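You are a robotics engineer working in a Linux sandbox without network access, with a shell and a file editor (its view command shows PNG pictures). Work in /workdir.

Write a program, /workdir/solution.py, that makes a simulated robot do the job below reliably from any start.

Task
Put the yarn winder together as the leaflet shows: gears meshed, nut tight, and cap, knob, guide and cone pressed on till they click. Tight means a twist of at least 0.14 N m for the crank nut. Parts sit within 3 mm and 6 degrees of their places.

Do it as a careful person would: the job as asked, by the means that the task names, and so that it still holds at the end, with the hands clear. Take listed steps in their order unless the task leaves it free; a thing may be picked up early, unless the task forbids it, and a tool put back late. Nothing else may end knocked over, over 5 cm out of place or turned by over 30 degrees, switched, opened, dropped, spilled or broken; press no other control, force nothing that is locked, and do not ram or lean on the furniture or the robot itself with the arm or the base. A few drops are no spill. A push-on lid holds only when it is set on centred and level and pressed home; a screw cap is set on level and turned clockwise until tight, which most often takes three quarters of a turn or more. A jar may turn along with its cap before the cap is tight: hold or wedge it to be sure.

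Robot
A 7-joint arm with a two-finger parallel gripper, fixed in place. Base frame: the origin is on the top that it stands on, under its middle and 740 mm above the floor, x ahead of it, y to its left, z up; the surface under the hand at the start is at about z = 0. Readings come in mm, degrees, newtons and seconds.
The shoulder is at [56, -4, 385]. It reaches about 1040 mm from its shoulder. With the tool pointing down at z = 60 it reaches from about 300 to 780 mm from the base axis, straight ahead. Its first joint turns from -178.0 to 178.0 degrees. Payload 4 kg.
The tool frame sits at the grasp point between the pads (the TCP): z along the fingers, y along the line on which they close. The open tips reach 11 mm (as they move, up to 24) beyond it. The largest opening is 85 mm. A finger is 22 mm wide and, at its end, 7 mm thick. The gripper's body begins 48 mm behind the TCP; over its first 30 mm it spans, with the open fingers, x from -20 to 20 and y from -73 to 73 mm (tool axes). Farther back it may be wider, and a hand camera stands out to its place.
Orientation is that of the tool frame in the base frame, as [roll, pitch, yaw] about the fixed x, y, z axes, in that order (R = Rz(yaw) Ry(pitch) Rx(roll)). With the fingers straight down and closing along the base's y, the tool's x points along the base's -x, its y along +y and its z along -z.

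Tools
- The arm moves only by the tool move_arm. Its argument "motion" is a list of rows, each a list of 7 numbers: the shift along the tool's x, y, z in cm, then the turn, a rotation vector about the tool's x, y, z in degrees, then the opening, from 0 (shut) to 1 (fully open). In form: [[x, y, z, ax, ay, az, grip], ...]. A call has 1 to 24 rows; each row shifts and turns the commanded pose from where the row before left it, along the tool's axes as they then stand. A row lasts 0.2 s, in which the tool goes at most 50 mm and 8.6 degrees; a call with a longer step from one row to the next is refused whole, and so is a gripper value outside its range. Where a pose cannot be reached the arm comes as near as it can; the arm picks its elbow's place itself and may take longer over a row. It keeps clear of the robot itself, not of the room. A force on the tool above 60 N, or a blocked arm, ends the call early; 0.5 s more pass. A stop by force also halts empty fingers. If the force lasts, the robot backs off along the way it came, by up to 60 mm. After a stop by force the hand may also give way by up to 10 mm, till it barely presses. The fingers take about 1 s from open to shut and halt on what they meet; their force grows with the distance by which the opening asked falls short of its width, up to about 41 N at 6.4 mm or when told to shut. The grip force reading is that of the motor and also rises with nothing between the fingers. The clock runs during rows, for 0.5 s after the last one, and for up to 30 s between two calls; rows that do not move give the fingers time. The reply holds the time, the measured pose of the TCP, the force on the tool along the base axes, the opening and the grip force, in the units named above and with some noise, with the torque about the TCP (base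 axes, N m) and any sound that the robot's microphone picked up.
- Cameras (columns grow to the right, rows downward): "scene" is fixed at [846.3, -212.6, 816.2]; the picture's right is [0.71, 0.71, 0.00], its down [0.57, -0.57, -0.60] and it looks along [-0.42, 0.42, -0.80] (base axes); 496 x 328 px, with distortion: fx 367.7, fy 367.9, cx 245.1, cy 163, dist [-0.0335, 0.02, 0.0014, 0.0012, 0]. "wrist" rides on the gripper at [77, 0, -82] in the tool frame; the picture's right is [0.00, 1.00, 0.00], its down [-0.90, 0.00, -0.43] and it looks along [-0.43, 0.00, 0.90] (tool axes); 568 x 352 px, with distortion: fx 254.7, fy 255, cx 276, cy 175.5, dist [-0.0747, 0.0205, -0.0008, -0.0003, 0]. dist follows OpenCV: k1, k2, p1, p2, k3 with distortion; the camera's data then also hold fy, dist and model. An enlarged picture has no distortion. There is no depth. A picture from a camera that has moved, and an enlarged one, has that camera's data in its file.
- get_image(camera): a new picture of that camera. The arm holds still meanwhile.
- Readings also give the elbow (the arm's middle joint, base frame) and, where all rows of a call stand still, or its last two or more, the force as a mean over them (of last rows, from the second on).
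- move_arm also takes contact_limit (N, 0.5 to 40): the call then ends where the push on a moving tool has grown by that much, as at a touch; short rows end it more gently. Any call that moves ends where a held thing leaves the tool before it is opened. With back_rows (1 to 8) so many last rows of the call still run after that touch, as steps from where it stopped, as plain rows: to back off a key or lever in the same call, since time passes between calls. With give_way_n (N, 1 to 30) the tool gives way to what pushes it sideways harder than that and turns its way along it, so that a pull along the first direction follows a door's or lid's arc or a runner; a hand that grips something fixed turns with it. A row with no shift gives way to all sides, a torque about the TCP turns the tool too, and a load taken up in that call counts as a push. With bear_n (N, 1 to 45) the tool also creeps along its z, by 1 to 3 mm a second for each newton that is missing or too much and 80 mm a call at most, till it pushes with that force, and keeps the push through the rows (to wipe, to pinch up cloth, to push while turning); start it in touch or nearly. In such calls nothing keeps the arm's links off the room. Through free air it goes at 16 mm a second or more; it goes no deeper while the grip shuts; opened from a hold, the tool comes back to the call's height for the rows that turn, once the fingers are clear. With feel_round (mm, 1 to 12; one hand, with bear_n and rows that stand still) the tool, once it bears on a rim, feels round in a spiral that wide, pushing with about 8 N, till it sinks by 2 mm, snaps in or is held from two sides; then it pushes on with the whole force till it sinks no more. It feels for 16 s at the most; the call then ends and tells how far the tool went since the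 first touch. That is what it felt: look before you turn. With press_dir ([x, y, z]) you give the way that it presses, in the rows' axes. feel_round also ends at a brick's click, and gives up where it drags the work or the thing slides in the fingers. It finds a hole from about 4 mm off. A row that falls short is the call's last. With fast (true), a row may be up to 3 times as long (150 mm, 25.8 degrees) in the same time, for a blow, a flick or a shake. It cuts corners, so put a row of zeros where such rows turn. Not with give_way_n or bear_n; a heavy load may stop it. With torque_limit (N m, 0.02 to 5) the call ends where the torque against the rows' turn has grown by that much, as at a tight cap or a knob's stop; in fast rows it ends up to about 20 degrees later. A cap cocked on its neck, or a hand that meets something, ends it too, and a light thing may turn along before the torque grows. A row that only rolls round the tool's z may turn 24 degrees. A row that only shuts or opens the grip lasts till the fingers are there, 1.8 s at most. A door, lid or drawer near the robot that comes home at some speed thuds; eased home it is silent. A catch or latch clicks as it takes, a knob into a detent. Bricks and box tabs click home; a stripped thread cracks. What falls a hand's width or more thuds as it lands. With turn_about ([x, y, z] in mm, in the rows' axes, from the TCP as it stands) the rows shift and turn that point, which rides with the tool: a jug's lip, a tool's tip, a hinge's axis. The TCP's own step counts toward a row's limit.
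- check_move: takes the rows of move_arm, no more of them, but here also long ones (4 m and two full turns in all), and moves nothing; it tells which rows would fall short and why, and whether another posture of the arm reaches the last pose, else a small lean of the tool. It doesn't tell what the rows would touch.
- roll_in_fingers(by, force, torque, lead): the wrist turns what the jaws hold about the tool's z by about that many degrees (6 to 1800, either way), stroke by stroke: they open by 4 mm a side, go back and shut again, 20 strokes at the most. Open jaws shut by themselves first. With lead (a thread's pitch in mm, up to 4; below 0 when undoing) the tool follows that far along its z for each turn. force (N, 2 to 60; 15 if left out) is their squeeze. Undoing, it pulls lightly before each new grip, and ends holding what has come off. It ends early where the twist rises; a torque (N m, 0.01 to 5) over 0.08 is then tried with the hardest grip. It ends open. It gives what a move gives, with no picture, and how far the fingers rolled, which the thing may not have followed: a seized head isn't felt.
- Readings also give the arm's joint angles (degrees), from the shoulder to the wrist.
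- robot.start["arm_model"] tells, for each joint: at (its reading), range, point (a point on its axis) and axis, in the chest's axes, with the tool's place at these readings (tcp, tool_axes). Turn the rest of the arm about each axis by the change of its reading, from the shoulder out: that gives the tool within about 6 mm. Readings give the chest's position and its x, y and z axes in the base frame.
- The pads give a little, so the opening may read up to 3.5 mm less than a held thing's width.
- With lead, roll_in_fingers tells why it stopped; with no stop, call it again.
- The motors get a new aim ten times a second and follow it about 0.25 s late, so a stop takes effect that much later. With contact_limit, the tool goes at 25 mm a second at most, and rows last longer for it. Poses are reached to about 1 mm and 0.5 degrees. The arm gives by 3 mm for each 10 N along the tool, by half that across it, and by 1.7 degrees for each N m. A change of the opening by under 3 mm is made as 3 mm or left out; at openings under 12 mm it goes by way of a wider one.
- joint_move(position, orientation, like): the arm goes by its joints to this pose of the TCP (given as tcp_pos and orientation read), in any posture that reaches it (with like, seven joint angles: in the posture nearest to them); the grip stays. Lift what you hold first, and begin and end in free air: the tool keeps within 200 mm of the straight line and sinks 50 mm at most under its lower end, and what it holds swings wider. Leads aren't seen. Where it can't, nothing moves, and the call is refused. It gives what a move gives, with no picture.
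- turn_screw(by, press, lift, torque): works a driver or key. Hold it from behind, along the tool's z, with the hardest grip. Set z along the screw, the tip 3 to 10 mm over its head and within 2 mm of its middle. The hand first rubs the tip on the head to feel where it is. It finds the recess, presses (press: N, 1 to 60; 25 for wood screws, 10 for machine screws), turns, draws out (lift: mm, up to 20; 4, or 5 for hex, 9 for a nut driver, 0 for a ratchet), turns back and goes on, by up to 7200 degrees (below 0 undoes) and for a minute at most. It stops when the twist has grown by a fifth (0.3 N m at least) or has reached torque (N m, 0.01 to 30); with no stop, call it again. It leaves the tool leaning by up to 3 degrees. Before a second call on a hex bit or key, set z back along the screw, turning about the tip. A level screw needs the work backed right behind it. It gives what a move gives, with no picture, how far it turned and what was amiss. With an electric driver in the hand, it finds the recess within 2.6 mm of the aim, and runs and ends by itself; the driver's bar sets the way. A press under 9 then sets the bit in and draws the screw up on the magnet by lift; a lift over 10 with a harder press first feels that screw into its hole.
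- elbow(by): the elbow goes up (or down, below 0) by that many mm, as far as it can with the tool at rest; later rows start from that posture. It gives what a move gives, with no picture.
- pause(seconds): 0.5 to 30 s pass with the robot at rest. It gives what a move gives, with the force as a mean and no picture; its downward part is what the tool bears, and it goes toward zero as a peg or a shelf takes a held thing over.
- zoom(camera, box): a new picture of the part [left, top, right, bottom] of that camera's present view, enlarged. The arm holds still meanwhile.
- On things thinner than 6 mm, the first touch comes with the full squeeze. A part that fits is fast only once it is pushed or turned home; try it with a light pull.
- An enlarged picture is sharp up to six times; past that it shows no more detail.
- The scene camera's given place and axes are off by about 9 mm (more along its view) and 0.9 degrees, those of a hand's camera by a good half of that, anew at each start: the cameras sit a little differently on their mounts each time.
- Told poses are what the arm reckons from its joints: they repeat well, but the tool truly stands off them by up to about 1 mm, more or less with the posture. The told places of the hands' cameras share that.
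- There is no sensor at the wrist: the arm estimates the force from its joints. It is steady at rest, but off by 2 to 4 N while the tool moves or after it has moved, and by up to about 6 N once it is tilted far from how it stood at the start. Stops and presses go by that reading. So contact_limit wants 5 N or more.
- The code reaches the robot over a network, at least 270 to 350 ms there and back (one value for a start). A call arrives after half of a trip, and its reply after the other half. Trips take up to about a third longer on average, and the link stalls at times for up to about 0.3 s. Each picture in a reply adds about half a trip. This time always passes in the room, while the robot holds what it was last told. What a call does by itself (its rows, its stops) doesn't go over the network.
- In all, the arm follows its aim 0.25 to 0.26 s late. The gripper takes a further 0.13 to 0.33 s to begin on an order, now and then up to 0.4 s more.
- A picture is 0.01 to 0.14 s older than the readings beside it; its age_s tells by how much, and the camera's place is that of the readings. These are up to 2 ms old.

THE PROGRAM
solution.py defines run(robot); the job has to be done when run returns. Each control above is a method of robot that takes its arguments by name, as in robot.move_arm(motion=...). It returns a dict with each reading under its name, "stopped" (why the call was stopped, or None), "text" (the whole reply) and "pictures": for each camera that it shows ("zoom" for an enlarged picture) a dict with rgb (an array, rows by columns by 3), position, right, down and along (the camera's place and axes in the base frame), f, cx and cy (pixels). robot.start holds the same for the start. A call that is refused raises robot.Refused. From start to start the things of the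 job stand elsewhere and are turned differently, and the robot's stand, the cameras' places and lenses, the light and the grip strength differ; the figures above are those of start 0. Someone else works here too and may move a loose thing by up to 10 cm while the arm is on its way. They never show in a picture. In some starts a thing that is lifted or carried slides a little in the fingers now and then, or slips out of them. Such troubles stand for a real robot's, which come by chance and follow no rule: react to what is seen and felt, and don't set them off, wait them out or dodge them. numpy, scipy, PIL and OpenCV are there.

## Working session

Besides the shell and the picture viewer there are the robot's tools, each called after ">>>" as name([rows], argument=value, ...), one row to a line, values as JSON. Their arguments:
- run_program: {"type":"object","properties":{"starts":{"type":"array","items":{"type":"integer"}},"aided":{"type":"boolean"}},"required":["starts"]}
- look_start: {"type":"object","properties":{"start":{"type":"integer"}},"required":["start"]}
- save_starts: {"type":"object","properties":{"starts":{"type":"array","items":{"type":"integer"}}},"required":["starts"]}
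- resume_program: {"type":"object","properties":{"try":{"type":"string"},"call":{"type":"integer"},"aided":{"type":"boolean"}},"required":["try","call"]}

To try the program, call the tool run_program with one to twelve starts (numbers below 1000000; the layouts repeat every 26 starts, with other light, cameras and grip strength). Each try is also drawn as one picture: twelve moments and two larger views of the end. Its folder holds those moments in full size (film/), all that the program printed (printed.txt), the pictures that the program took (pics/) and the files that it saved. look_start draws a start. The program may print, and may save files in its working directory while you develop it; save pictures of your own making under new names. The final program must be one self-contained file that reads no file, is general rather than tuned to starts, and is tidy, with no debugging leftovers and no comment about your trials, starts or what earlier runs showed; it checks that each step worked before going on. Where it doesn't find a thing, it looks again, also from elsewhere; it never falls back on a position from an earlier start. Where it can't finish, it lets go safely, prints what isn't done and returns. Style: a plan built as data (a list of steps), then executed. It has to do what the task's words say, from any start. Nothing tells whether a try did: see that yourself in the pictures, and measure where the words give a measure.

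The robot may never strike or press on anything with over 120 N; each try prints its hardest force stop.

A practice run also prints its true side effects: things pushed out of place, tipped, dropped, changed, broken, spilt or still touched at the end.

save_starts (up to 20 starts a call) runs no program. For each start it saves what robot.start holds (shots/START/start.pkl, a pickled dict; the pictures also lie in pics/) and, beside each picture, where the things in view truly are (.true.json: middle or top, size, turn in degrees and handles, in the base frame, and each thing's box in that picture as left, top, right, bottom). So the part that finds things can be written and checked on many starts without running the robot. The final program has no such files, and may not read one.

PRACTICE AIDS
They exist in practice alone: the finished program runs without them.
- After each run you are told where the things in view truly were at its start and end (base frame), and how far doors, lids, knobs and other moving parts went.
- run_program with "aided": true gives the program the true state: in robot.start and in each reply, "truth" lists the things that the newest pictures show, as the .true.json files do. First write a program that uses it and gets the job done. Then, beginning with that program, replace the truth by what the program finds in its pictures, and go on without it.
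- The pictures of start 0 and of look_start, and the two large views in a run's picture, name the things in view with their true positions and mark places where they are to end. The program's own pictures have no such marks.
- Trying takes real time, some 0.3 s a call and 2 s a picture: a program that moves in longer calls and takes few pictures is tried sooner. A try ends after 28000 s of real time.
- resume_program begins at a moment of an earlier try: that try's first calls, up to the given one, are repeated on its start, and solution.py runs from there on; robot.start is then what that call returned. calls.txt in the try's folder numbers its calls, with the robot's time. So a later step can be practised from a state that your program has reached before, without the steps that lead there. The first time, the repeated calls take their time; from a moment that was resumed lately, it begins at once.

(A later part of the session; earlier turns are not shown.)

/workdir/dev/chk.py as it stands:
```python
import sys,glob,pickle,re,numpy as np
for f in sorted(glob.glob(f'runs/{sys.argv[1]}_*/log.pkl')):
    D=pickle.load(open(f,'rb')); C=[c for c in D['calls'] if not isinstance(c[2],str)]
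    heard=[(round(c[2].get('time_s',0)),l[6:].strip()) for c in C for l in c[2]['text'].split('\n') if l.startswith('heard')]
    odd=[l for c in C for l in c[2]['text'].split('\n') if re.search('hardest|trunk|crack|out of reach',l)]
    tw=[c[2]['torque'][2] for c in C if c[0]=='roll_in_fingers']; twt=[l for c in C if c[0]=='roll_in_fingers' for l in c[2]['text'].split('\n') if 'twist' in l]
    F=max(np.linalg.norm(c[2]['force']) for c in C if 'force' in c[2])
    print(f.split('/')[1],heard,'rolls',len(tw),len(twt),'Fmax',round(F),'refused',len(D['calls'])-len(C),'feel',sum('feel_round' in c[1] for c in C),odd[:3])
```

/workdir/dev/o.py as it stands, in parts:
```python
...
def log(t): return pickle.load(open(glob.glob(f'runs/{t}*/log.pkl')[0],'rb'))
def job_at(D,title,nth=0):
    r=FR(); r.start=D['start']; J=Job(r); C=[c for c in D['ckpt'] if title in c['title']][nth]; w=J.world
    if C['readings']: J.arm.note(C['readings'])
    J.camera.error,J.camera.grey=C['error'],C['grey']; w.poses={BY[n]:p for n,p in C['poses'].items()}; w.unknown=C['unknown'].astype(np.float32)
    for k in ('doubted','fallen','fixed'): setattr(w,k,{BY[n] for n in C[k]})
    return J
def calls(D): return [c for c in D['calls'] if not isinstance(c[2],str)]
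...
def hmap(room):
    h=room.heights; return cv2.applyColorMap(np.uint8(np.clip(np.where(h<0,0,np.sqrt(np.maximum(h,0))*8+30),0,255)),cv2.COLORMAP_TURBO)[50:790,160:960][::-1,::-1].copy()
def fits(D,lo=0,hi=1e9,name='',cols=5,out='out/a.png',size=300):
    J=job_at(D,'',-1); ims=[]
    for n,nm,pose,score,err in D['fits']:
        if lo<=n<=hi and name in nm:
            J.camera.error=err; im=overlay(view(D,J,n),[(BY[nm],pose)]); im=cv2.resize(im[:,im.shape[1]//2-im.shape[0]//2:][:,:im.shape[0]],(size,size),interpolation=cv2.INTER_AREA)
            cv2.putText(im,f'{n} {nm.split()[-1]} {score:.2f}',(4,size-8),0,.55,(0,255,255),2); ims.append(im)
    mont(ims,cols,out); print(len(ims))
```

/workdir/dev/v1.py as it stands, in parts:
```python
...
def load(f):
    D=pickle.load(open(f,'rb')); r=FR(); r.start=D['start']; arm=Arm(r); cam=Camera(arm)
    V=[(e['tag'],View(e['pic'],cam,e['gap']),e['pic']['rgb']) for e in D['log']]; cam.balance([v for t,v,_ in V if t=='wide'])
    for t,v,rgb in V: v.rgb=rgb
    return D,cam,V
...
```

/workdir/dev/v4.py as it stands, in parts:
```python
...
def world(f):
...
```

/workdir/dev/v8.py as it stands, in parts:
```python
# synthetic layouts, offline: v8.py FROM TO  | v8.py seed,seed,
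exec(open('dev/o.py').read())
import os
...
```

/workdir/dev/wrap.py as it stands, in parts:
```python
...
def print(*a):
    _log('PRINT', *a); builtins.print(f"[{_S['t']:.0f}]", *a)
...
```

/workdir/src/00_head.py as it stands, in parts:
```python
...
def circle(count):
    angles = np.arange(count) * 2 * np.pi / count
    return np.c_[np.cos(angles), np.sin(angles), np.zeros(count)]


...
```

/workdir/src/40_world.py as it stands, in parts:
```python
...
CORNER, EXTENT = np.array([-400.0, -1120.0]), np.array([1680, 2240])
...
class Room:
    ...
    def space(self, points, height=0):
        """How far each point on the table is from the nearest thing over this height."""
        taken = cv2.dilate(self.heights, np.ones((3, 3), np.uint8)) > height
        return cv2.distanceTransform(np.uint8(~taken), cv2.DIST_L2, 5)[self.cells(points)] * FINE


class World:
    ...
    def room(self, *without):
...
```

>>> run_program(starts=[85,88,91,92,99,101,104,107,112,125,129,136], aided=true)

```text
start 85: the program ran to its end; ended at 870 s after 335 calls; force stops 0; side effects: none; picture: runs/030_start85/film.png
truly, at the start (base frame, mm): small gear middle [550.0, -21.0, 27.0], turned -9.0 degrees; idler gear middle [806.0, 168.0, 12.0], turned -15.0 degrees; crank gear middle [559.0, 200.0, 13.0], turned 122.0 degrees; crank nut middle [391.0, 143.0, 8.0], turned -28.0 degrees; axle cap middle [354.0, 73.0, 8.0], turned 117.0 degrees; crank knob middle [484.0, -104.0, 9.0], turned 96.0 degrees; yarn guide middle [223.0, -236.0, 69.0], turned -174.0 degrees; winding cone middle [342.0, -194.0, 43.0], turned 100.0 degrees
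truly, at the end (base frame, mm): small gear middle [470.0, 53.0, 45.0], turned 3.0 degrees; idler gear middle [438.0, 21.0, 30.0], turned -86.0 degrees; crank gear middle [390.0, -27.0, 31.0], turned -175.0 degrees; crank nut middle [390.0, -27.0, 50.0], turned -43.0 degrees; axle cap middle [438.0, 21.0, 51.0], turned 102.0 degrees; crank knob middle [362.0, -29.0, 48.0], turned -140.0 degrees; yarn guide middle [524.0, 106.0, 82.0], turned -138.0 degrees; winding cone middle [467.0, 50.0, 114.0], turned 41.0 degrees; leaflet middle [628.0, -156.0, 133.0], turned -136.0 degrees; peg block middle [273.0, -230.0, 17.0], turned -174.0 degrees
[247] mesh the crank gear: the crank gear slipped out of the fingers
END 870

start 88: the program ran to its end; ended at 714 s after 280 calls; force stops 0; side effects: none; picture: runs/030_start88/film.png
truly, at the start (base frame, mm): small gear middle [341.0, 127.0, 27.0], turned 86.0 degrees; idler gear middle [211.0, 330.0, 12.0], turned 127.0 degrees; crank gear middle [431.0, 142.0, 13.0], turned 20.0 degrees; crank nut middle [615.0, 128.0, 8.0], turned -161.0 degrees; axle cap middle [402.0, 412.0, 8.0], turned -130.0 degrees; crank knob middle [732.0, 111.0, 9.0], turned -58.0 degrees; yarn guide middle [716.0, 374.0, 69.0], turned -6.0 degrees; winding cone middle [609.0, 199.0, 38.0], turned 97.0 degrees
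truly, at the end (base frame, mm): small gear middle [380.0, 295.0, 45.0], turned 105.0 degrees; idler gear middle [425.0, 295.0, 30.0], turned 105.0 degrees; crank gear middle [493.0, 295.0, 31.0], turned -42.0 degrees; crank nut middle [493.0, 295.0, 50.0], turned -146.0 degrees; axle cap middle [426.0, 295.0, 51.0], turned -133.0 degrees; crank knob middle [514.0, 276.0, 48.0], turned -42.0 degrees; yarn guide middle [305.0, 295.0, 82.0], turned 0.0 degrees; winding cone middle [379.0, 299.0, 114.0], turned -74.0 degrees; leaflet middle [413.0, 570.0, 133.0], turned 0.0 degrees; peg block middle [667.0, 379.0, 17.0], turned -6.0 degrees
END 714

start 91: the program ran to its end; ended at 790 s after 319 calls; force stops 0; side effects: none; picture: runs/030_start91/film.png
truly, at the start (base frame, mm): small gear middle [349.0, -122.0, 27.0], turned 26.0 degrees; idler gear middle [300.0, -29.0, 12.0], turned -2.0 degrees; crank gear middle [415.0, 56.0, 13.0], turned 169.0 degrees; crank nut middle [651.0, -392.0, 8.0], turned 176.0 degrees; axle cap middle [619.0, -311.0, 8.0], turned 65.0 degrees; crank knob middle [691.0, -160.0, 9.0], turned -114.0 degrees; yarn guide middle [810.0, -348.0, 69.0], turned -47.0 degrees; winding cone middle [473.0, -124.0, 37.0], turned -165.0 degrees
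truly, at the end (base frame, mm): small gear middle [513.0, -95.0, 45.0], turned 60.0 degrees; idler gear middle [545.0, -128.0, 30.0], turned 74.0 degrees; crank gear middle [593.0, -175.0, 31.0], turned -85.0 degrees; crank nut middle [593.0, -176.0, 50.0], turned -169.0 degrees; axle cap middle [545.0, -128.0, 51.0], turned 110.0 degrees; crank knob middle [595.0, -203.0, 48.0], turned -102.0 degrees; yarn guide middle [460.0, -42.0, 82.0], turned -48.0 degrees; winding cone middle [516.0, -98.0, 114.0], turned 134.0 degrees; peg block middle [776.0, -312.0, 17.0], turned -47.0 degrees; leaflet middle [738.0, 73.0, 133.0], turned -45.0 degrees
END 790

start 92: the program ran to its end; ended at 747 s after 300 calls; force stops 0; side effects: none; picture: runs/030_start92/film.png
truly, at the start (base frame, mm): small gear middle [182.0, 364.0, 27.0], turned 27.0 degrees; idler gear middle [457.0, 174.0, 12.0], turned -73.0 degrees; crank gear middle [185.0, 223.0, 13.0], turned -151.0 degrees; crank nut middle [716.0, 142.0, 8.0], turned 123.0 degrees; axle cap middle [284.0, 171.0, 8.0], turned 102.0 degrees; crank knob middle [546.0, 197.0, 9.0], turned 25.0 degrees; yarn guide middle [788.0, 319.0, 69.0], turned 6.0 degrees; winding cone middle [548.0, 318.0, 28.0], turned -179.0 degrees; leaflet middle [345.0, 552.0, 133.0], turned 1.0 degrees
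truly, at the end (base frame, mm): small gear middle [380.0, 295.0, 45.0], turned 5.0 degrees; idler gear middle [425.0, 295.0, 30.0], turned -42.0 degrees; crank gear middle [493.0, 295.0, 31.0], turned -43.0 degrees; crank nut middle [493.0, 295.0, 50.0], turned -177.0 degrees; axle cap middle [426.0, 295.0, 51.0], turned 102.0 degrees; crank knob middle [514.0, 276.0, 48.0], turned -135.0 degrees; yarn guide middle [305.0, 295.0, 82.0], turned 2.0 degrees; winding cone middle [377.0, 292.0, 114.0], turned 43.0 degrees; leaflet middle [345.0, 552.0, 133.0], turned 1.0 degrees; peg block middle [739.0, 313.0, 17.0], turned 6.0 degrees
[560] press on the knob: the fingers did not close on the crank knob
END 747

start 99: the program ran to its end; ended at 838 s after 324 calls; force stops 0; side effects: none; picture: runs/030_start99/film.png
truly, at the start (base frame, mm): small gear middle [584.0, 177.0, 27.0], turned 17.0 degrees; idler gear middle [607.0, 321.0, 12.0], turned 60.0 degrees; crank gear middle [415.0, 248.0, 13.0], turned 20.0 degrees; crank nut middle [468.0, -103.0, 8.0], turned 118.0 degrees; axle cap middle [500.0, -66.0, 8.0], turned -51.0 degrees; crank knob middle [320.0, 110.0, 9.0], turned -92.0 degrees; yarn guide middle [210.0, -232.0, 69.0], turned -101.0 degrees; winding cone middle [497.0, 119.0, 37.0], turned 40.0 degrees; leaflet middle [629.0, -139.0, 133.0], turned -135.0 degrees; peg block middle [219.0, -184.0, 17.0], turned -101.0 degrees
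truly, at the end (base frame, mm): small gear middle [470.0, 53.0, 45.0], turned 16.0 degrees; idler gear middle [438.0, 21.0, 30.0], turned 6.0 degrees; crank gear middle [390.0, -27.0, 31.0], turned 177.0 degrees; crank nut middle [390.0, -27.0, 50.0], turned 118.0 degrees; axle cap middle [438.0, 21.0, 51.0], turned -37.0 degrees; crank knob middle [362.0, -26.0, 48.0], turned 84.0 degrees; yarn guide middle [524.0, 106.0, 82.0], turned -133.0 degrees; winding cone middle [464.0, 51.0, 115.0], turned 14.0 degrees; leaflet middle [629.0, -139.0, 133.0], turned -135.0 degrees; peg block middle [219.0, -184.0, 17.0], turned -101.0 degrees
END 838

start 101: the program ran to its end; ended at 728 s after 273 calls; force stops 0; side effects: none; picture: runs/030_start101/film.png
truly, at the start (base frame, mm): small gear middle [629.0, -42.0, 27.0], turned 100.0 degrees; idler gear middle [278.0, -170.0, 12.0], turned -77.0 degrees; crank gear middle [314.0, 123.0, 13.0], turned 173.0 degrees; crank nut middle [707.0, -380.0, 8.0], turned 129.0 degrees; axle cap middle [798.0, -116.0, 8.0], turned -23.0 degrees; crank knob middle [696.0, -101.0, 9.0], turned -11.0 degrees; yarn guide middle [721.0, -265.0, 69.0], turned -45.0 degrees; winding cone middle [543.0, -257.0, 39.0], turned 4.0 degrees; leaflet middle [667.0, 144.0, 133.0], turned -45.0 degrees
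truly, at the end (base frame, mm): small gear middle [442.0, -25.0, 45.0], turned 99.0 degrees; idler gear middle [474.0, -57.0, 30.0], turned -79.0 degrees; crank gear middle [522.0, -105.0, 31.0], turned -82.0 degrees; crank nut middle [522.0, -105.0, 50.0], turned -166.0 degrees; axle cap middle [474.0, -57.0, 51.0], turned 22.0 degrees; crank knob middle [526.0, -132.0, 48.0], turned -131.0 degrees; yarn guide middle [389.0, 29.0, 82.0], turned -50.0 degrees; winding cone middle [441.0, -20.0, 114.0], turned -79.0 degrees; leaflet middle [667.0, 144.0, 133.0], turned -45.0 degrees; peg block middle [684.0, -231.0, 17.0], turned -45.0 degrees
END 728

start 104: the program ran to its end; ended at 755 s after 290 calls; force stops 0; side effects: none; picture: runs/030_start104/film.png
truly, at the start (base frame, mm): small gear middle [486.0, 365.0, 27.0], turned -62.0 degrees; idler gear middle [64.0, 281.0, 12.0], turned 165.0 degrees; crank gear middle [397.0, 100.0, 13.0], turned 139.0 degrees; crank nut middle [421.0, 364.0, 8.0], turned 151.0 degrees; axle cap middle [726.0, 174.0, 8.0], turned 143.0 degrees; crank knob middle [547.0, 130.0, 9.0], turned -142.0 degrees; yarn guide middle [722.0, 291.0, 69.0], turned 2.0 degrees; winding cone middle [532.0, 351.0, 39.0], turned 17.0 degrees; leaflet middle [406.0, 510.0, 133.0], turned 2.0 degrees
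truly, at the end (base frame, mm): small gear middle [380.0, 245.0, 45.0], turned -28.0 degrees; idler gear middle [425.0, 245.0, 30.0], turned 106.0 degrees; crank gear middle [493.0, 245.0, 31.0], turned -44.0 degrees; crank nut middle [493.0, 245.0, 50.0], turned 122.0 degrees; axle cap middle [425.0, 245.0, 51.0], turned -171.0 degrees; crank knob middle [513.0, 226.0, 48.0], turned -45.0 degrees; yarn guide middle [305.0, 245.0, 82.0], turned 6.0 degrees; winding cone middle [377.0, 248.0, 114.0], turned -39.0 degrees; leaflet middle [406.0, 510.0, 133.0], turned 2.0 degrees; peg block middle [673.0, 289.0, 17.0], turned 2.0 degrees
END 754

start 107: the program ran to its end; ended at 713 s after 283 calls; force stops 0; side effects: none; picture: runs/030_start107/film.png
truly, at the start (base frame, mm): small gear middle [300.0, 251.0, 27.0], turned -61.0 degrees; idler gear middle [440.0, 403.0, 12.0], turned -48.0 degrees; crank gear middle [191.0, 330.0, 13.0], turned 50.0 degrees; crank nut middle [516.0, 411.0, 8.0], turned -163.0 degrees; axle cap middle [606.0, 400.0, 8.0], turned -10.0 degrees; crank knob middle [832.0, 263.0, 9.0], turned 136.0 degrees; yarn guide middle [808.0, 353.0, 69.0], turned -6.0 degrees; winding cone middle [618.0, 223.0, 30.0], turned -43.0 degrees; leaflet middle [470.0, 574.0, 133.0], turned 0.0 degrees
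truly, at the end (base frame, mm): small gear middle [430.0, 295.0, 45.0], turned -92.0 degrees; idler gear middle [475.0, 295.0, 30.0], turned -45.0 degrees; crank gear middle [543.0, 295.0, 31.0], turned -42.0 degrees; crank nut middle [543.0, 295.0, 50.0], turned -177.0 degrees; axle cap middle [475.0, 295.0, 51.0], turned 18.0 degrees; crank knob middle [564.0, 276.0, 48.0], turned -34.0 degrees; yarn guide middle [355.0, 295.0, 82.0], turned -2.0 degrees; winding cone middle [434.0, 297.0, 114.0], turned -149.0 degrees; leaflet middle [470.0, 574.0, 133.0], turned 0.0 degrees; peg block middle [759.0, 358.0, 17.0], turned -6.0 degrees
END 713

start 112: the program ran to its end; ended at 990 s after 437 calls; force stops 0; side effects: none; picture: runs/030_start112/film.png
truly, at the start (base frame, mm): small gear middle [50.0, 366.0, 27.0], turned 60.0 degrees; idler gear middle [323.0, 391.0, 12.0], turned -165.0 degrees; crank gear middle [341.0, 180.0, 13.0], turned -115.0 degrees; crank nut middle [630.0, 189.0, 8.0], turned -4.0 degrees; axle cap middle [461.0, 199.0, 8.0], turned 122.0 degrees; crank knob middle [797.0, 136.0, 9.0], turned 87.0 degrees; yarn guide middle [711.0, 326.0, 69.0], turned -18.0 degrees; winding cone middle [509.0, 307.0, 40.0], turned -55.0 degrees
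truly, at the end (base frame, mm): idler gear middle [375.0, 295.0, 30.0], turned -165.0 degrees; crank gear middle [443.0, 295.0, 31.0], turned -37.0 degrees; crank nut middle [443.0, 295.0, 50.0], turned -3.0 degrees; axle cap middle [376.0, 295.0, 51.0], turned 131.0 degrees; crank knob middle [466.0, 278.0, 48.0], turned -27.0 degrees; yarn guide middle [255.0, 295.0, 82.0], turned 0.0 degrees; winding cone middle [331.0, 299.0, 114.0], turned -106.0 degrees; leaflet middle [347.0, 557.0, 133.0], turned 3.0 degrees; peg block middle [663.0, 341.0, 17.0], turned -18.0 degrees
[386] put on the nut: there is no way to take the crank nut
[729] press on the cap: the axle cap is not where it was seen
END 990

start 125: the program ran to its end; ended at 785 s after 324 calls; force stops 0; side effects: none; picture: runs/030_start125/film.png
truly, at the start (base frame, mm): small gear middle [584.0, 177.0, 27.0], turned 17.0 degrees; idler gear middle [607.0, 321.0, 12.0], turned 60.0 degrees; crank gear middle [415.0, 248.0, 13.0], turned 20.0 degrees; crank nut middle [468.0, -103.0, 8.0], turned 118.0 degrees; axle cap middle [500.0, -66.0, 8.0], turned -51.0 degrees; crank knob middle [320.0, 110.0, 9.0], turned -92.0 degrees; yarn guide middle [210.0, -232.0, 69.0], turned -101.0 degrees; winding cone middle [497.0, 119.0, 37.0], turned 40.0 degrees; peg block middle [219.0, -184.0, 17.0], turned -101.0 degrees; leaflet middle [629.0, -139.0, 133.0], turned -135.0 degrees
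truly, at the end (base frame, mm): small gear middle [470.0, 53.0, 45.0], turned -2.0 degrees; idler gear middle [438.0, 21.0, 30.0], turned -45.0 degrees; crank gear middle [390.0, -27.0, 31.0], turned 178.0 degrees; crank nut middle [390.0, -27.0, 50.0], turned 133.0 degrees; axle cap middle [438.0, 21.0, 51.0], turned -52.0 degrees; crank knob middle [362.0, -26.0, 48.0], turned -173.0 degrees; yarn guide middle [524.0, 106.0, 82.0], turned -133.0 degrees; winding cone middle [474.0, 50.0, 114.0], turned 134.0 degrees; leaflet middle [629.0, -139.0, 133.0], turned -135.0 degrees; peg block middle [219.0, -184.0, 17.0], turned -101.0 degrees
[192] mesh the idler gear: the fingers did not close on the idler gear
END 784

start 129: the program ran to its end; ended at 807 s after 336 calls; force stops 0; side effects: none; picture: runs/030_start129/film.png
truly, at the start (base frame, mm): small gear middle [407.0, 403.0, 27.0], turned 77.0 degrees; idler gear middle [130.0, 341.0, 12.0], turned 146.0 degrees; crank gear middle [288.0, 177.0, 13.0], turned -78.0 degrees; crank nut middle [471.0, 152.0, 8.0], turned -177.0 degrees; axle cap middle [419.0, 204.0, 8.0], turned -174.0 degrees; crank knob middle [739.0, 499.0, 9.0], turned 158.0 degrees; yarn guide middle [766.0, 273.0, 69.0], turned -21.0 degrees; winding cone middle [693.0, 246.0, 44.0], turned 144.0 degrees; leaflet middle [401.0, 556.0, 133.0], turned -2.0 degrees
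truly, at the end (base frame, mm): small gear middle [380.0, 295.0, 45.0], turned 75.0 degrees; idler gear middle [425.0, 295.0, 30.0], turned 138.0 degrees; crank gear middle [493.0, 295.0, 31.0], turned -31.0 degrees; crank nut middle [493.0, 295.0, 50.0], turned -163.0 degrees; axle cap middle [426.0, 295.0, 51.0], turned -163.0 degrees; crank knob middle [517.0, 280.0, 48.0], turned -11.0 degrees; yarn guide middle [305.0, 295.0, 82.0], turned -4.0 degrees; winding cone middle [381.0, 299.0, 114.0], turned -101.0 degrees; leaflet middle [401.0, 556.0, 133.0], turned -2.0 degrees; peg block middle [720.0, 291.0, 17.0], turned -21.0 degrees
END 807

start 136: the program ran to its end; ended at 729 s after 281 calls; force stops 0; side effects: none; picture: runs/030_start136/film.png
truly, at the start (base frame, mm): small gear middle [428.0, 166.0, 27.0], turned -86.0 degrees; idler gear middle [246.0, 201.0, 12.0], turned 87.0 degrees; crank gear middle [394.0, 64.0, 13.0], turned 96.0 degrees; crank nut middle [650.0, 155.0, 8.0], turned -24.0 degrees; axle cap middle [716.0, 162.0, 8.0], turned -21.0 degrees; crank knob middle [507.0, 84.0, 9.0], turned -130.0 degrees; yarn guide middle [765.0, 263.0, 69.0], turned -17.0 degrees; winding cone middle [875.0, 145.0, 33.0], turned 175.0 degrees; leaflet middle [525.0, 476.0, 133.0], turned 6.0 degrees
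truly, at the end (base frame, mm): small gear middle [430.0, 245.0, 45.0], turned -73.0 degrees; idler gear middle [475.0, 245.0, 30.0], turned 89.0 degrees; crank gear middle [543.0, 245.0, 31.0], turned -44.0 degrees; crank nut middle [543.0, 245.0, 50.0], turned -10.0 degrees; axle cap middle [475.0, 245.0, 51.0], turned -22.0 degrees; crank knob middle [563.0, 226.0, 48.0], turned -60.0 degrees; yarn guide middle [355.0, 245.0, 82.0], turned -2.0 degrees; winding cone middle [431.0, 249.0, 114.0], turned -94.0 degrees; leaflet middle [525.0, 476.0, 133.0], turned 6.0 degrees; peg block middle [718.0, 278.0, 17.0], turned -17.0 degrees
END 728
```

```bash
cd /workdir && python3 dev/chk.py 030; awk '/===== put on the nut/,/===== tighten/' runs/030_start112/log.txt | grep -v "  joint\|  move_" | cut -c1-170 | head -70; wc -l out/v8.txt; grep FAIL out/v8.txt | cut -c1-250
```

```text
030_start101 [(507, 'snap'), (599, 'snap'), (655, 'snap'), (711, 'snap')] rolls 4 2 Fmax 19 refused 0 feel 0 []
030_start104 [(531, 'snap'), (590, 'snap'), (664, 'snap'), (737, 'snap')] rolls 4 2 Fmax 20 refused 0 feel 1 []
030_start107 [(464, 'snap'), (560, 'snap'), (620, 'snap'), (697, 'snap')] rolls 4 2 Fmax 23 refused 0 feel 2 []
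030_start112 [(767, 'snap'), (859, 'snap'), (909, 'snap'), (972, 'snap')] rolls 4 2 Fmax 26 refused 9 feel 0 []
030_start125 [(561, 'snap'), (660, 'snap'), (704, 'snap'), (768, 'snap')] rolls 4 2 Fmax 24 refused 1 feel 1 []
030_start129 [(499, 'snap'), (601, 'snap'), (733, 'snap'), (791, 'snap')] rolls 4 2 Fmax 18 refused 0 feel 1 []
030_start136 [(483, 'snap'), (539, 'snap'), (596, 'snap'), (712, 'snap')] rolls 4 2 Fmax 24 refused 0 feel 1 []
030_start85 [(569, 'snap'), (636, 'snap'), (724, 'snap'), (847, 'snap')] rolls 4 2 Fmax 19 refused 0 feel 2 ['hardest press of base, trunk or arm so far: 53 N', 'hardest press of base, trunk or arm so far: 53 N', 'hardest press of base, trunk or arm so far: 53 N']
030_start88 [(464, 'snap'), (569, 'snap'), (629, 'snap'), (698, 'snap')] rolls 4 2 Fmax 22 refused 0 feel 0 []
030_start91 [(602, 'snap'), (656, 'snap'), (702, 'snap'), (768, 'snap')] rolls 4 2 Fmax 23 refused 0 feel 1 []
030_start92 [(525, 'snap'), (615, 'snap'), (662, 'snap'), (732, 'snap')] rolls 4 2 Fmax 26 refused 0 feel 0 []
030_start99 [(514, 'snap'), (681, 'snap'), (734, 'snap'), (816, 'snap')] rolls 4 2 Fmax 19 refused 0 feel 1 []
[ 258.6 #146] ===== put on the nut cpu 28
[ 258.6 #146] inspect crank nut
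[ 258.6 #146] look for crank nut [ 56.8 360.2   7.5] 230.0
[ 265.7 #150] recognise crank nut [ 56.8 360.2   7.5] s=0.04 sup=-16 at [ 59.9 357.7   7.5] tilt 0.0 err [-570.1  168.7   -0.5] ttilt 0
[ 265.7 #152] recognise crank nut [-123.8  317.1    7.5] s=0.21 sup=-1 at [-123.9  315.1    7.5] tilt 0.0 err [-753.9  126.1   -0.5] ttilt 0
[ 265.7 #153] recognise crank nut [-117.3  369.1    7.5] s=0.19 sup=-3 at [-137.9  361.9    7.5] tilt 0.0 err [-767.9  172.9   -0.5] ttilt 0
[ 265.7 #153] look for crank nut [ 56.8 360.2   7.5] 340
[ 275.1 #157] recognise crank nut [-65.3 440.6   7.5] none
[ 275.1 #158] recognise crank nut [-78.3 408.1   7.5] none
[ 275.1 #158] look for crank nut [ 56.8 360.2   7.5] 340
[ 275.1 #158] REFUSED joint_move was refused: it found no way there; nothing moved
[ 283.3 #160] REFUSED joint_move was refused: it found no way there; nothing moved
[ 285.3 #161] REFUSED joint_move was refused: it found no way there; nothing moved
[ 287.2 #162] REFUSED joint_move was refused: it found no way there; nothing moved
[ 290.5 #166] recognise crank nut [168.7 151.4   7.5] s=0.22 sup=-0 at [158.3 145.4   7.5] tilt 0.0 err [-471.7  -43.6   -0.5] ttilt 0
[ 290.5 #167] recognise crank nut [123.2 684.4   7.5] none
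[ 290.5 #167] look for crank nut [363.9 295.3  28. ] 340
[ 303.4 #172] recognise crank nut [ 32.2 226.1   7.5] s=0.32 sup=9 at [ 24.6 229.3   7.5] tilt 0.0 err [-605.4   40.3   -0.5] ttilt 0
[ 303.4 #172] look for crank nut [ 24.6 229.3   7.5] 230.0
[ 313.1 #176] recognise crank nut [ 24.6 229.3   7.5] s=0.06 sup=-14 at [ 18.5 228.1   7.5] tilt 0.1 err [-611.5   39.1   -0.5] ttilt 0
[ 313.1 #178] recognise crank nut [-123.8  216.4    7.5] none
[ 313.1 #179] recognise crank nut [-65.3 213.1   7.5] none
[ 313.1 #179] look for crank nut [ 24.6 229.3   7.5] 340
[ 321.0 #183] recognise crank nut [-153.1  115.6    7.5] s=0.41 sup=17 at [-142.9  125.1    7.5] tilt 0.0 err [-772.9  -63.9   -0.5] ttilt 0
[ 321.0 #183] look for crank nut [-142.9  125.1    7.5] 230.0
[ 327.1 #186] recognise crank nut [-142.9  125.1    7.5] s=0.36 sup=12 at [-141.8   97.2    7.5] tilt 0.0 err [-771.8  -91.8   -0.5] ttilt 0
[ 327.1 #187] inspect crank nut
[ 327.1 #187] look for crank nut [-141.8   97.2    7.5] 230.0
[ 342.5 #191] recognise crank nut [-141.8   97.2    7.5] s=0.01 sup=-19 at [-133.7   96.4    7.5] tilt 0.0 err [-763.7  -92.6   -0.5] ttilt 0
[ 342.5 #193] recognise crank nut [-188.8  196.9    7.5] none
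[ 342.5 #193] look for crank nut [-141.8   97.2    7.5] 340
[ 347.9 #197] recognise crank nut [155.7 187.1   7.5] s=0.13 sup=-8 at [171.  187.2   7.5] tilt 0.0 err [-459.    -1.8   -0.5] ttilt 0
[ 347.9 #198] recognise crank nut [197.9 187.1   7.5] s=0.15 sup=-6 at [191.1 177.2   7.5] tilt 0.0 err [-438.9  -11.8   -0.5] ttilt 0
[ 347.9 #198] look for crank nut [-141.8   97.2    7.5] 340
[ 364.6 #203] recognise crank nut [-149.8  196.9    7.5] s=0.43 sup=19 at [-127.3  203.5    7.5] tilt 0.0 err [-757.3   14.5   -0.5] ttilt 0
[ 364.6 #203] look for crank nut [-127.3  203.5    7.5] 230.0
[ 370.8 #206] recognise crank nut [-127.3  203.5    7.5] s=0.33 sup=10 at [-133.4  205.1    7.5] tilt 0.1 err [-763.4   16.1   -0.5] ttilt 0
[ 370.8 #207] inspect crank nut
[ 370.8 #207] look for crank nut [-133.4  205.1    7.5] 230.0
[ 380.5 #210] recognise crank nut [-133.4  205.1    7.5] s=0.35 sup=11 at [-136.2  199.4    7.5] tilt 0.1 err [-766.2   10.4   -0.5] ttilt 0
[ 380.5 #211] inspect crank nut
[ 380.5 #211] look for crank nut [-136.2  199.4    7.5] 230.0
[ 386.4 #214] recognise crank nut [-136.2  199.4    7.5] s=0.34 sup=10 at [-136.2  199.4    7.5] tilt 0.3 err [-766.2   10.4   -0.5] ttilt 0
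[ 386.4 #215] PRINT put on the nut: there is no way to take the crank nut
[ 386.4 #215] inspect crank nut
[ 386.4 #215] look for crank nut [-136.2  199.4    7.5] 230.0
[ 403.7 #219] recognise crank nut [-136.2  199.4    7.5] s=0.31 sup=8 at [-116.   205.8    7.5] tilt 0.0 err [-746.    16.8   -0.5] ttilt 0
[ 403.7 #220] inspect crank nut
[ 403.7 #220] look for crank nut [-116.   205.8    7.5] 230.0
[ 413.2 #223] recognise crank nut [-116.   205.8    7.5] s=0.25 sup=2 at [-112.7  213.2    7.4] tilt 0.1 err [-742.7   24.2   -0.6] ttilt 0
[ 413.2 #225] recognise crank nut [-55.6 300.9   7.5] none
[ 413.2 #226] recognise crank nut [-62.1 213.1   7.5] none
[ 413.2 #226] look for crank nut [-116.   205.8    7.5] 340
[ 420.5 #230] recognise crank nut [-114.1  313.9    7.5] none
[ 420.5 #231] recognise crank nut [-94.6 369.1   7.5] s=0.23 sup=3 at [-92.9 379.3   7.5] tilt 0.0 err [-722.9  190.3   -0.5] ttilt 0
[ 420.5 #231] look for crank nut [-116.   205.8    7.5] 340
[ 420.5 #231] REFUSED joint_move was refused: it found no way there; nothing moved
[ 426.8 #233] REFUSED joint_move was refused: it found no way there; nothing moved
[ 426.8 #233] REFUSED joint_move was refused: it found no way there; nothing moved
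[ 429.2 #234] REFUSED joint_move was refused: it found no way there; nothing moved
[ 431.2 #235] REFUSED joint_move was refused: it found no way there; nothing moved
[ 434.6 #239] recognise crank nut [204.4 138.4   7.5] s=0.30 sup=7 at [197.9 144.2   7.5] tilt 0.0 err [-432.1  -44.8   -0.5] ttilt 0
[ 434.6 #239] look for crank nut [197.9 144.2   7.5] 230.0
[ 442.2 #243] recognise crank nut [197.9 144.2   7.5] s=0.06 sup=-14 at [200.6 144.9   7.5] tilt 0.0 err [-429.4  -44.1   -0.5] ttilt 0
[ 442.2 #244] look for crank nut [197.9 144.2   7.5] 340
[ 449.9 #249] recognise crank nut [415.7 252.1   7.5] none
[ 449.9 #249] look for crank nut [197.9 144.2   7.5] 340
[ 462.6 #255] recognise crank nut [152.4  99.4   7.5] s=0.18 sup=-4 at [139.5  81.9   7.5] tilt 0.0 err [-490.5 -107.1   -0.5] ttilt 0
[ 462.6 #255] look for crank nut [363.9 295.3  28. ] 340
[ 471.2 #259] recognise crank nut [630.2 190.4   7.5] s=0.61 sup=34 at [628.8 188.4   7.6] tilt 0.1 err [-1.2 -0.6 -0.4] ttilt 0
122 out/v8.txt
148 nut:30(36,36) FAIL0[there is no way to take the crank knob] FAIL1[there is no way to take the crank knob] cone:R114(21,17) FAIL2[there is no way to take the crank knob] guid:-14(54,54) cone:33(44,49) | t249 37s
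178 nut:R104(36,36) FAIL0[there is no way to take the crank knob] guid:R127(54,36) knob:R117(40,5E) knob:56(36,54) guid:31(27,63) cone:42(36,57) | t246 17s
181 FAIL0[there is no way to take the crank knob] FAIL1[there is no way to take the crank knob] guid:R124(54,36) knob:R128(50,5E) knob:45(27,63) guid:41(36,54) cone:44(37,57) | t272 19s
183 FAIL0[there is no way to take the crank knob] FAIL1[there is no way to take the crank knob] FAIL2[there is no way to take the crank knob] guid:2(54,54) cone:81(33,79) | t270 19s
229 gear:9(18,18) cap:48(18,18) FAIL0[there is no clear way for the hand] FAIL1[there is no clear way for the hand] FAIL2[there is no clear way for the hand] knob:R59(27,63) guid:23(54,54) cone:33(36,50) | t159 9s
239 FAIL0[there is no way to take the crank knob] FAIL1[there is no way to take the crank knob] FAIL2[there is no way to take the crank knob] guid:31(54,54) cone:52(34,68) | t227 13s
246 cap:47(36,36) FAIL0[there is no way to take the crank knob] FAIL1[there is no way to take the crank knob] cone:R132(19,17) guid:R146(54,36) FAIL2[there is no way to take the crank knob] guid:27(36,54) cone:R122(17,17) cone:47(44,70) | t306 19s
```

```bash
cd /workdir && grep -n "hardest" runs/030_start85/log.txt | head -1 | cut -c1-200; n=$(grep -n "hardest" runs/030_start85/log.txt | head -1 | cut -d: -f1); sed -n "$((n-22)),$((n+8))p" runs/030_start85/log.txt | cut -c1-210; grep -l hardest runs/0[23]*/log.txt
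```

```text
279:[ 642.5 #243]     move_ 7  [330.9 -43.7  66.2] tilt 72 F [-1.6 -0.3  0.1] g 26.4  ['the upper arm leant on something, up to 58 N', 'hardest press of base, trunk or arm so far: 53 N', 'stops so far
[ 591.2 #223] TAKE crank knob cost 72 width 17 tilts 18 72 to [361.7 -31.4  28.4] hold [-21.2   0.   38. ]
[ 596.9 #224]     joint 0  [479.3 -69.7  81.8] tilt 18 F [-0.5  1.5  1.8] g 0.0 [  3  47   0 114  46  26  50] 
[ 598.9 #225]     move_ 2  [479.3 -69.8  81.7] tilt 18 F [-0.3  1.3  1.9] g 26.0  
[ 598.9 #226] measure crank knob s=0.97 sup=43 at [ 483.7 -104.     8.5] tilt 89.6 err [-0.3  0.  -0.5] ttilt 90 moved [0.27, 0.17, 0.09] [0.3 0.  0.4]
[ 600.8 #227]     move_ 2  [480.1 -74.2  68.1] tilt 18 F [-1.   0.3  0.7] g 26.0  
[ 603.3 #228]     move_ 8 {'contact_limit': 9} [481.3 -86.5  29.5] tilt 18 F [-1.5  2.   0.6] g 26.0  
[ 605.0 #229]     move_ 1  [481.2 -86.5  30. ] tilt 18 F [-2.1  1.1  0.8] g 16.7  
[ 606.5 #230]     move_ 3  [481.3 -85.9  53.6] tilt 18 F [ 1.1  1.6 -0.6] g 16.7  
[ 613.3 #231]     joint 0  [436.1 -81.9 107.3] tilt 10 F [ 0.   1.5 -1.3] g 16.7 [ -1  40   4 119  21  23 -55] 
[ 619.8 #232]     joint 0  [404.3 -53.6 157.2] tilt 0 F [-1.6  0.4 -0.5] g 16.7 [  -8   30    2  124   -2   26 -164] 
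[ 622.7 #233]     joint 0  [257.5   3.2 102.4] tilt 46 F [-0.6 -1.1 -2.1] g 16.7 [ -42   54    2  130  -41   44 -154] 
[ 625.9 #234]     joint 0  [345.  -44.6 112. ] tilt 72 F [-0.3  0.4 -0.4] g 16.7 [ -76   79    1  136  -80   62 -144] 
[ 627.1 #235]     move_ 2  [344.6 -44.5  97.1] tilt 72 F [-1.5  0.4 -2. ] g 16.7  
[ 628.4 #236]     move_ 2  [344.8 -44.8  88.6] tilt 72 F [-0.8 -0.9 -2.1] g 16.7  
[ 631.3 #237]     move_ 10 {'contact_limit': 8} [345.6 -44.1  66.9] tilt 72 F [-1.1  0.2  4.7] g 16.7  
[ 631.3 #237] threaded 0.8 off [0.9 0.5]
[ 632.9 #238]     move_ 4  [345.5 -43.8  66.6] tilt 73 F [-2.  -1.9  9.4] g 16.7  
[ 634.6 #239]     move_ 4  [345.5 -43.5  66.4] tilt 73 F [-2.6 -2.3 11.3] g 16.7  
[ 636.3 #240]     move_ 4  [345.7 -43.2  65.7] tilt 73 F [-4.2 -1.6 13.8] g 16.7  ['the upper arm leant on something, up to 10 N', 'heard: snap']
[ 636.3 #240] let go at [363.1 -30.   28.1] in base [ 88.8 -17.7  28.1]
[ 638.0 #241]     move_ 4  [345.4 -43.1  65.7] tilt 73 F [ 0.1 -2.1  9.1] g 16.7  ['the upper arm leant on something, up to 19 N']
[ 640.1 #242]     move_ 1  [345.2 -42.2  65.7] tilt 73 F [ 0.2 -2.  -0.6] g 26.4  ['the upper arm leant on something, up to 19 N']
[ 642.5 #243]     move_ 7  [330.9 -43.7  66.2] tilt 72 F [-1.6 -0.3  0.1] g 26.4  ['the upper arm leant on something, up to 58 N', 'hardest press of base, trunk or arm so far: 53 N', 'stops so far: 1', 'stopped
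[ 642.5 #243] ===== press in the guide cpu 33
[ 642.5 #243] inspect yarn guide
[ 642.5 #243] look for yarn guide [ 221.7 -236.4   69.4] 230.0
[ 644.1 #244]     move_ 3  [330.2 -43.2 106.1] tilt 72 F [ 0.9 -0.6 -1.5] g 26.4  ['hardest press of base, trunk or arm so far: 53 N', 'stops so far: 1']
[ 647.4 #245]     joint 0  [238.2 -67.8 154.2] tilt 49 F [ 1.1 -1.9 -0.8] g 26.4 [ -66   47    4  132  -38   52 -103] ['hardest press of base, trunk or arm so far: 53 N', 'stops so far: 1']
[ 650.6 #246]     joint 0  [ 212.1 -253.8  229.1] tilt 0 F [-1.6  1.9 -1.5] g 26.4 [-59  15   0 128   0  37 -61] ['hardest press of base, trunk or arm so far: 53 N', 'stops so far: 1']
[ 652.9 #247]     joint 0  [ 212.6 -253.2  209. ] tilt 15 F [ 0.6 -0.4 -0.1] g 26.4 [-70  24   1 123 -16  45 -36] ['hardest press of base, trunk or arm so far: 53 N', 'stops so far: 1']
[ 654.6 #248]     move_ 2  [ 212.6 -253.5  208.9] tilt 15 F [ 0.6 -0.5 -0.1] g 0.0  ['hardest press of base, trunk or arm so far: 53 N', 'stops so far: 1']
runs/030_start85/log.txt
```

```bash
cd /workdir && cat > /tmp/q.py <<'EOF'
exec(open('dev/o.py').read())
ims=[]
for f in sorted(glob.glob('runs/02[34]_*/log.pkl')+glob.glob('runs/030_*/log.pkl')):
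    D=pickle.load(open(f,'rb')); J=job_at(D,'',-1); room=J.world.room(); n0=D['ckpt'][1]['call']
    E=np.array([c[2]['elbow'] for c in calls(D)[n0:] if 'elbow' in c[2]]); d=room.space(E,445); i=d.argmin()
    print(f[5:18],round(d.min()),E[i].round(),(d<90).sum(),end=' | ')
    if d.min()<80:
        im=hmap(room)
        for p in E: cv2.circle(im,(int(799-((p[1]-CORNER[1])/2-160)),int(739-((p[0]-CORNER[0])/2-50))),3,(255,255,255))
        cv2.putText(im,f[5:18],(10,30),0,1,(255,255,255),2); ims.append(cv2.resize(im,None,fx=.55,fy=.55,interpolation=cv2.INTER_AREA))
mont(ims[:12],4,'out/a.png')
EOF
OMP_NUM_THREADS=1 python3 /tmp/q.py
```

```text
023_start11/l 105 [  6. 367. 583.] 0 | 023_start12/l 87 [121. 234. 729.] 2 | 023_start14/l 56 [ 37. 276. 702.] 3 | 023_start15/l 123 [474. -60. 428.] 0 | 023_start16/l 94 [108. 284. 692.] 0 | 023_start21/l 96 [264. 342. 522.] 0 | 023_start25/l 106 [471. -77. 432.] 0 | 023_start3/lo 14 [ 63. 373. 580.] 11 | 023_start6/lo 131 [474. -68. 348.] 0 | 023_start7/lo 124 [326. 324. 424.] 0 | 023_start8/lo 34 [-26. 378. 549.] 9 | 023_start9/lo 84 [182. 298. 656.] 2 | 024_start1/lo 151 [476. -47. 431.] 0 | 024_start17/l 120 [ 247. -246.  670.] 0 | 024_start18/l 58 [108. 355. 606.] 2 | 024_start19/l 125 [463. -75. 480.] 0 | 024_start20/l 123 [467. -83. 454.] 0 | 024_start22/l 0 [ -1. 380. 555.] 30 | 024_start24/l 86 [ -26. -364.  577.] 3 | 024_start5/lo 25 [ 65. 345. 625.] 16 | 024_start78/l 18 [ -9. 373. 566.] 10 | 024_start8/lo 33 [-32. 377. 548.] 12 | 024_start80/l 100 [ 99. 252. 720.] 0 | 024_start82/l 39 [107. 406. 484.] 15 | 030_start101/ 110 [ 293. -332.  496.] 0 | 030_start104/ 80 [ 67. 261. 715.] 5 | 030_start107/ 105 [475. -71. 397.] 0 | 030_start112/ 85 [ 32. 218. 743.] 4 | 030_start125/ 87 [232. 312. 608.] 1 | 030_start129/ 32 [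  3. 368. 581.] 11 | 030_start136/ 136 [470. -70. 324.] 0 | 030_start85/l 55 [ 160. -408.  413.] 11 | 030_start88/l 118 [ 78. 183. 764.] 0 | 030_start91/l 115 [ 296. -328.  503.] 0 | 030_start92/l 74 [ 61. 369. 587.] 3 | 030_start99/l 101 [ 184. -360.  565.] 0 | 
```

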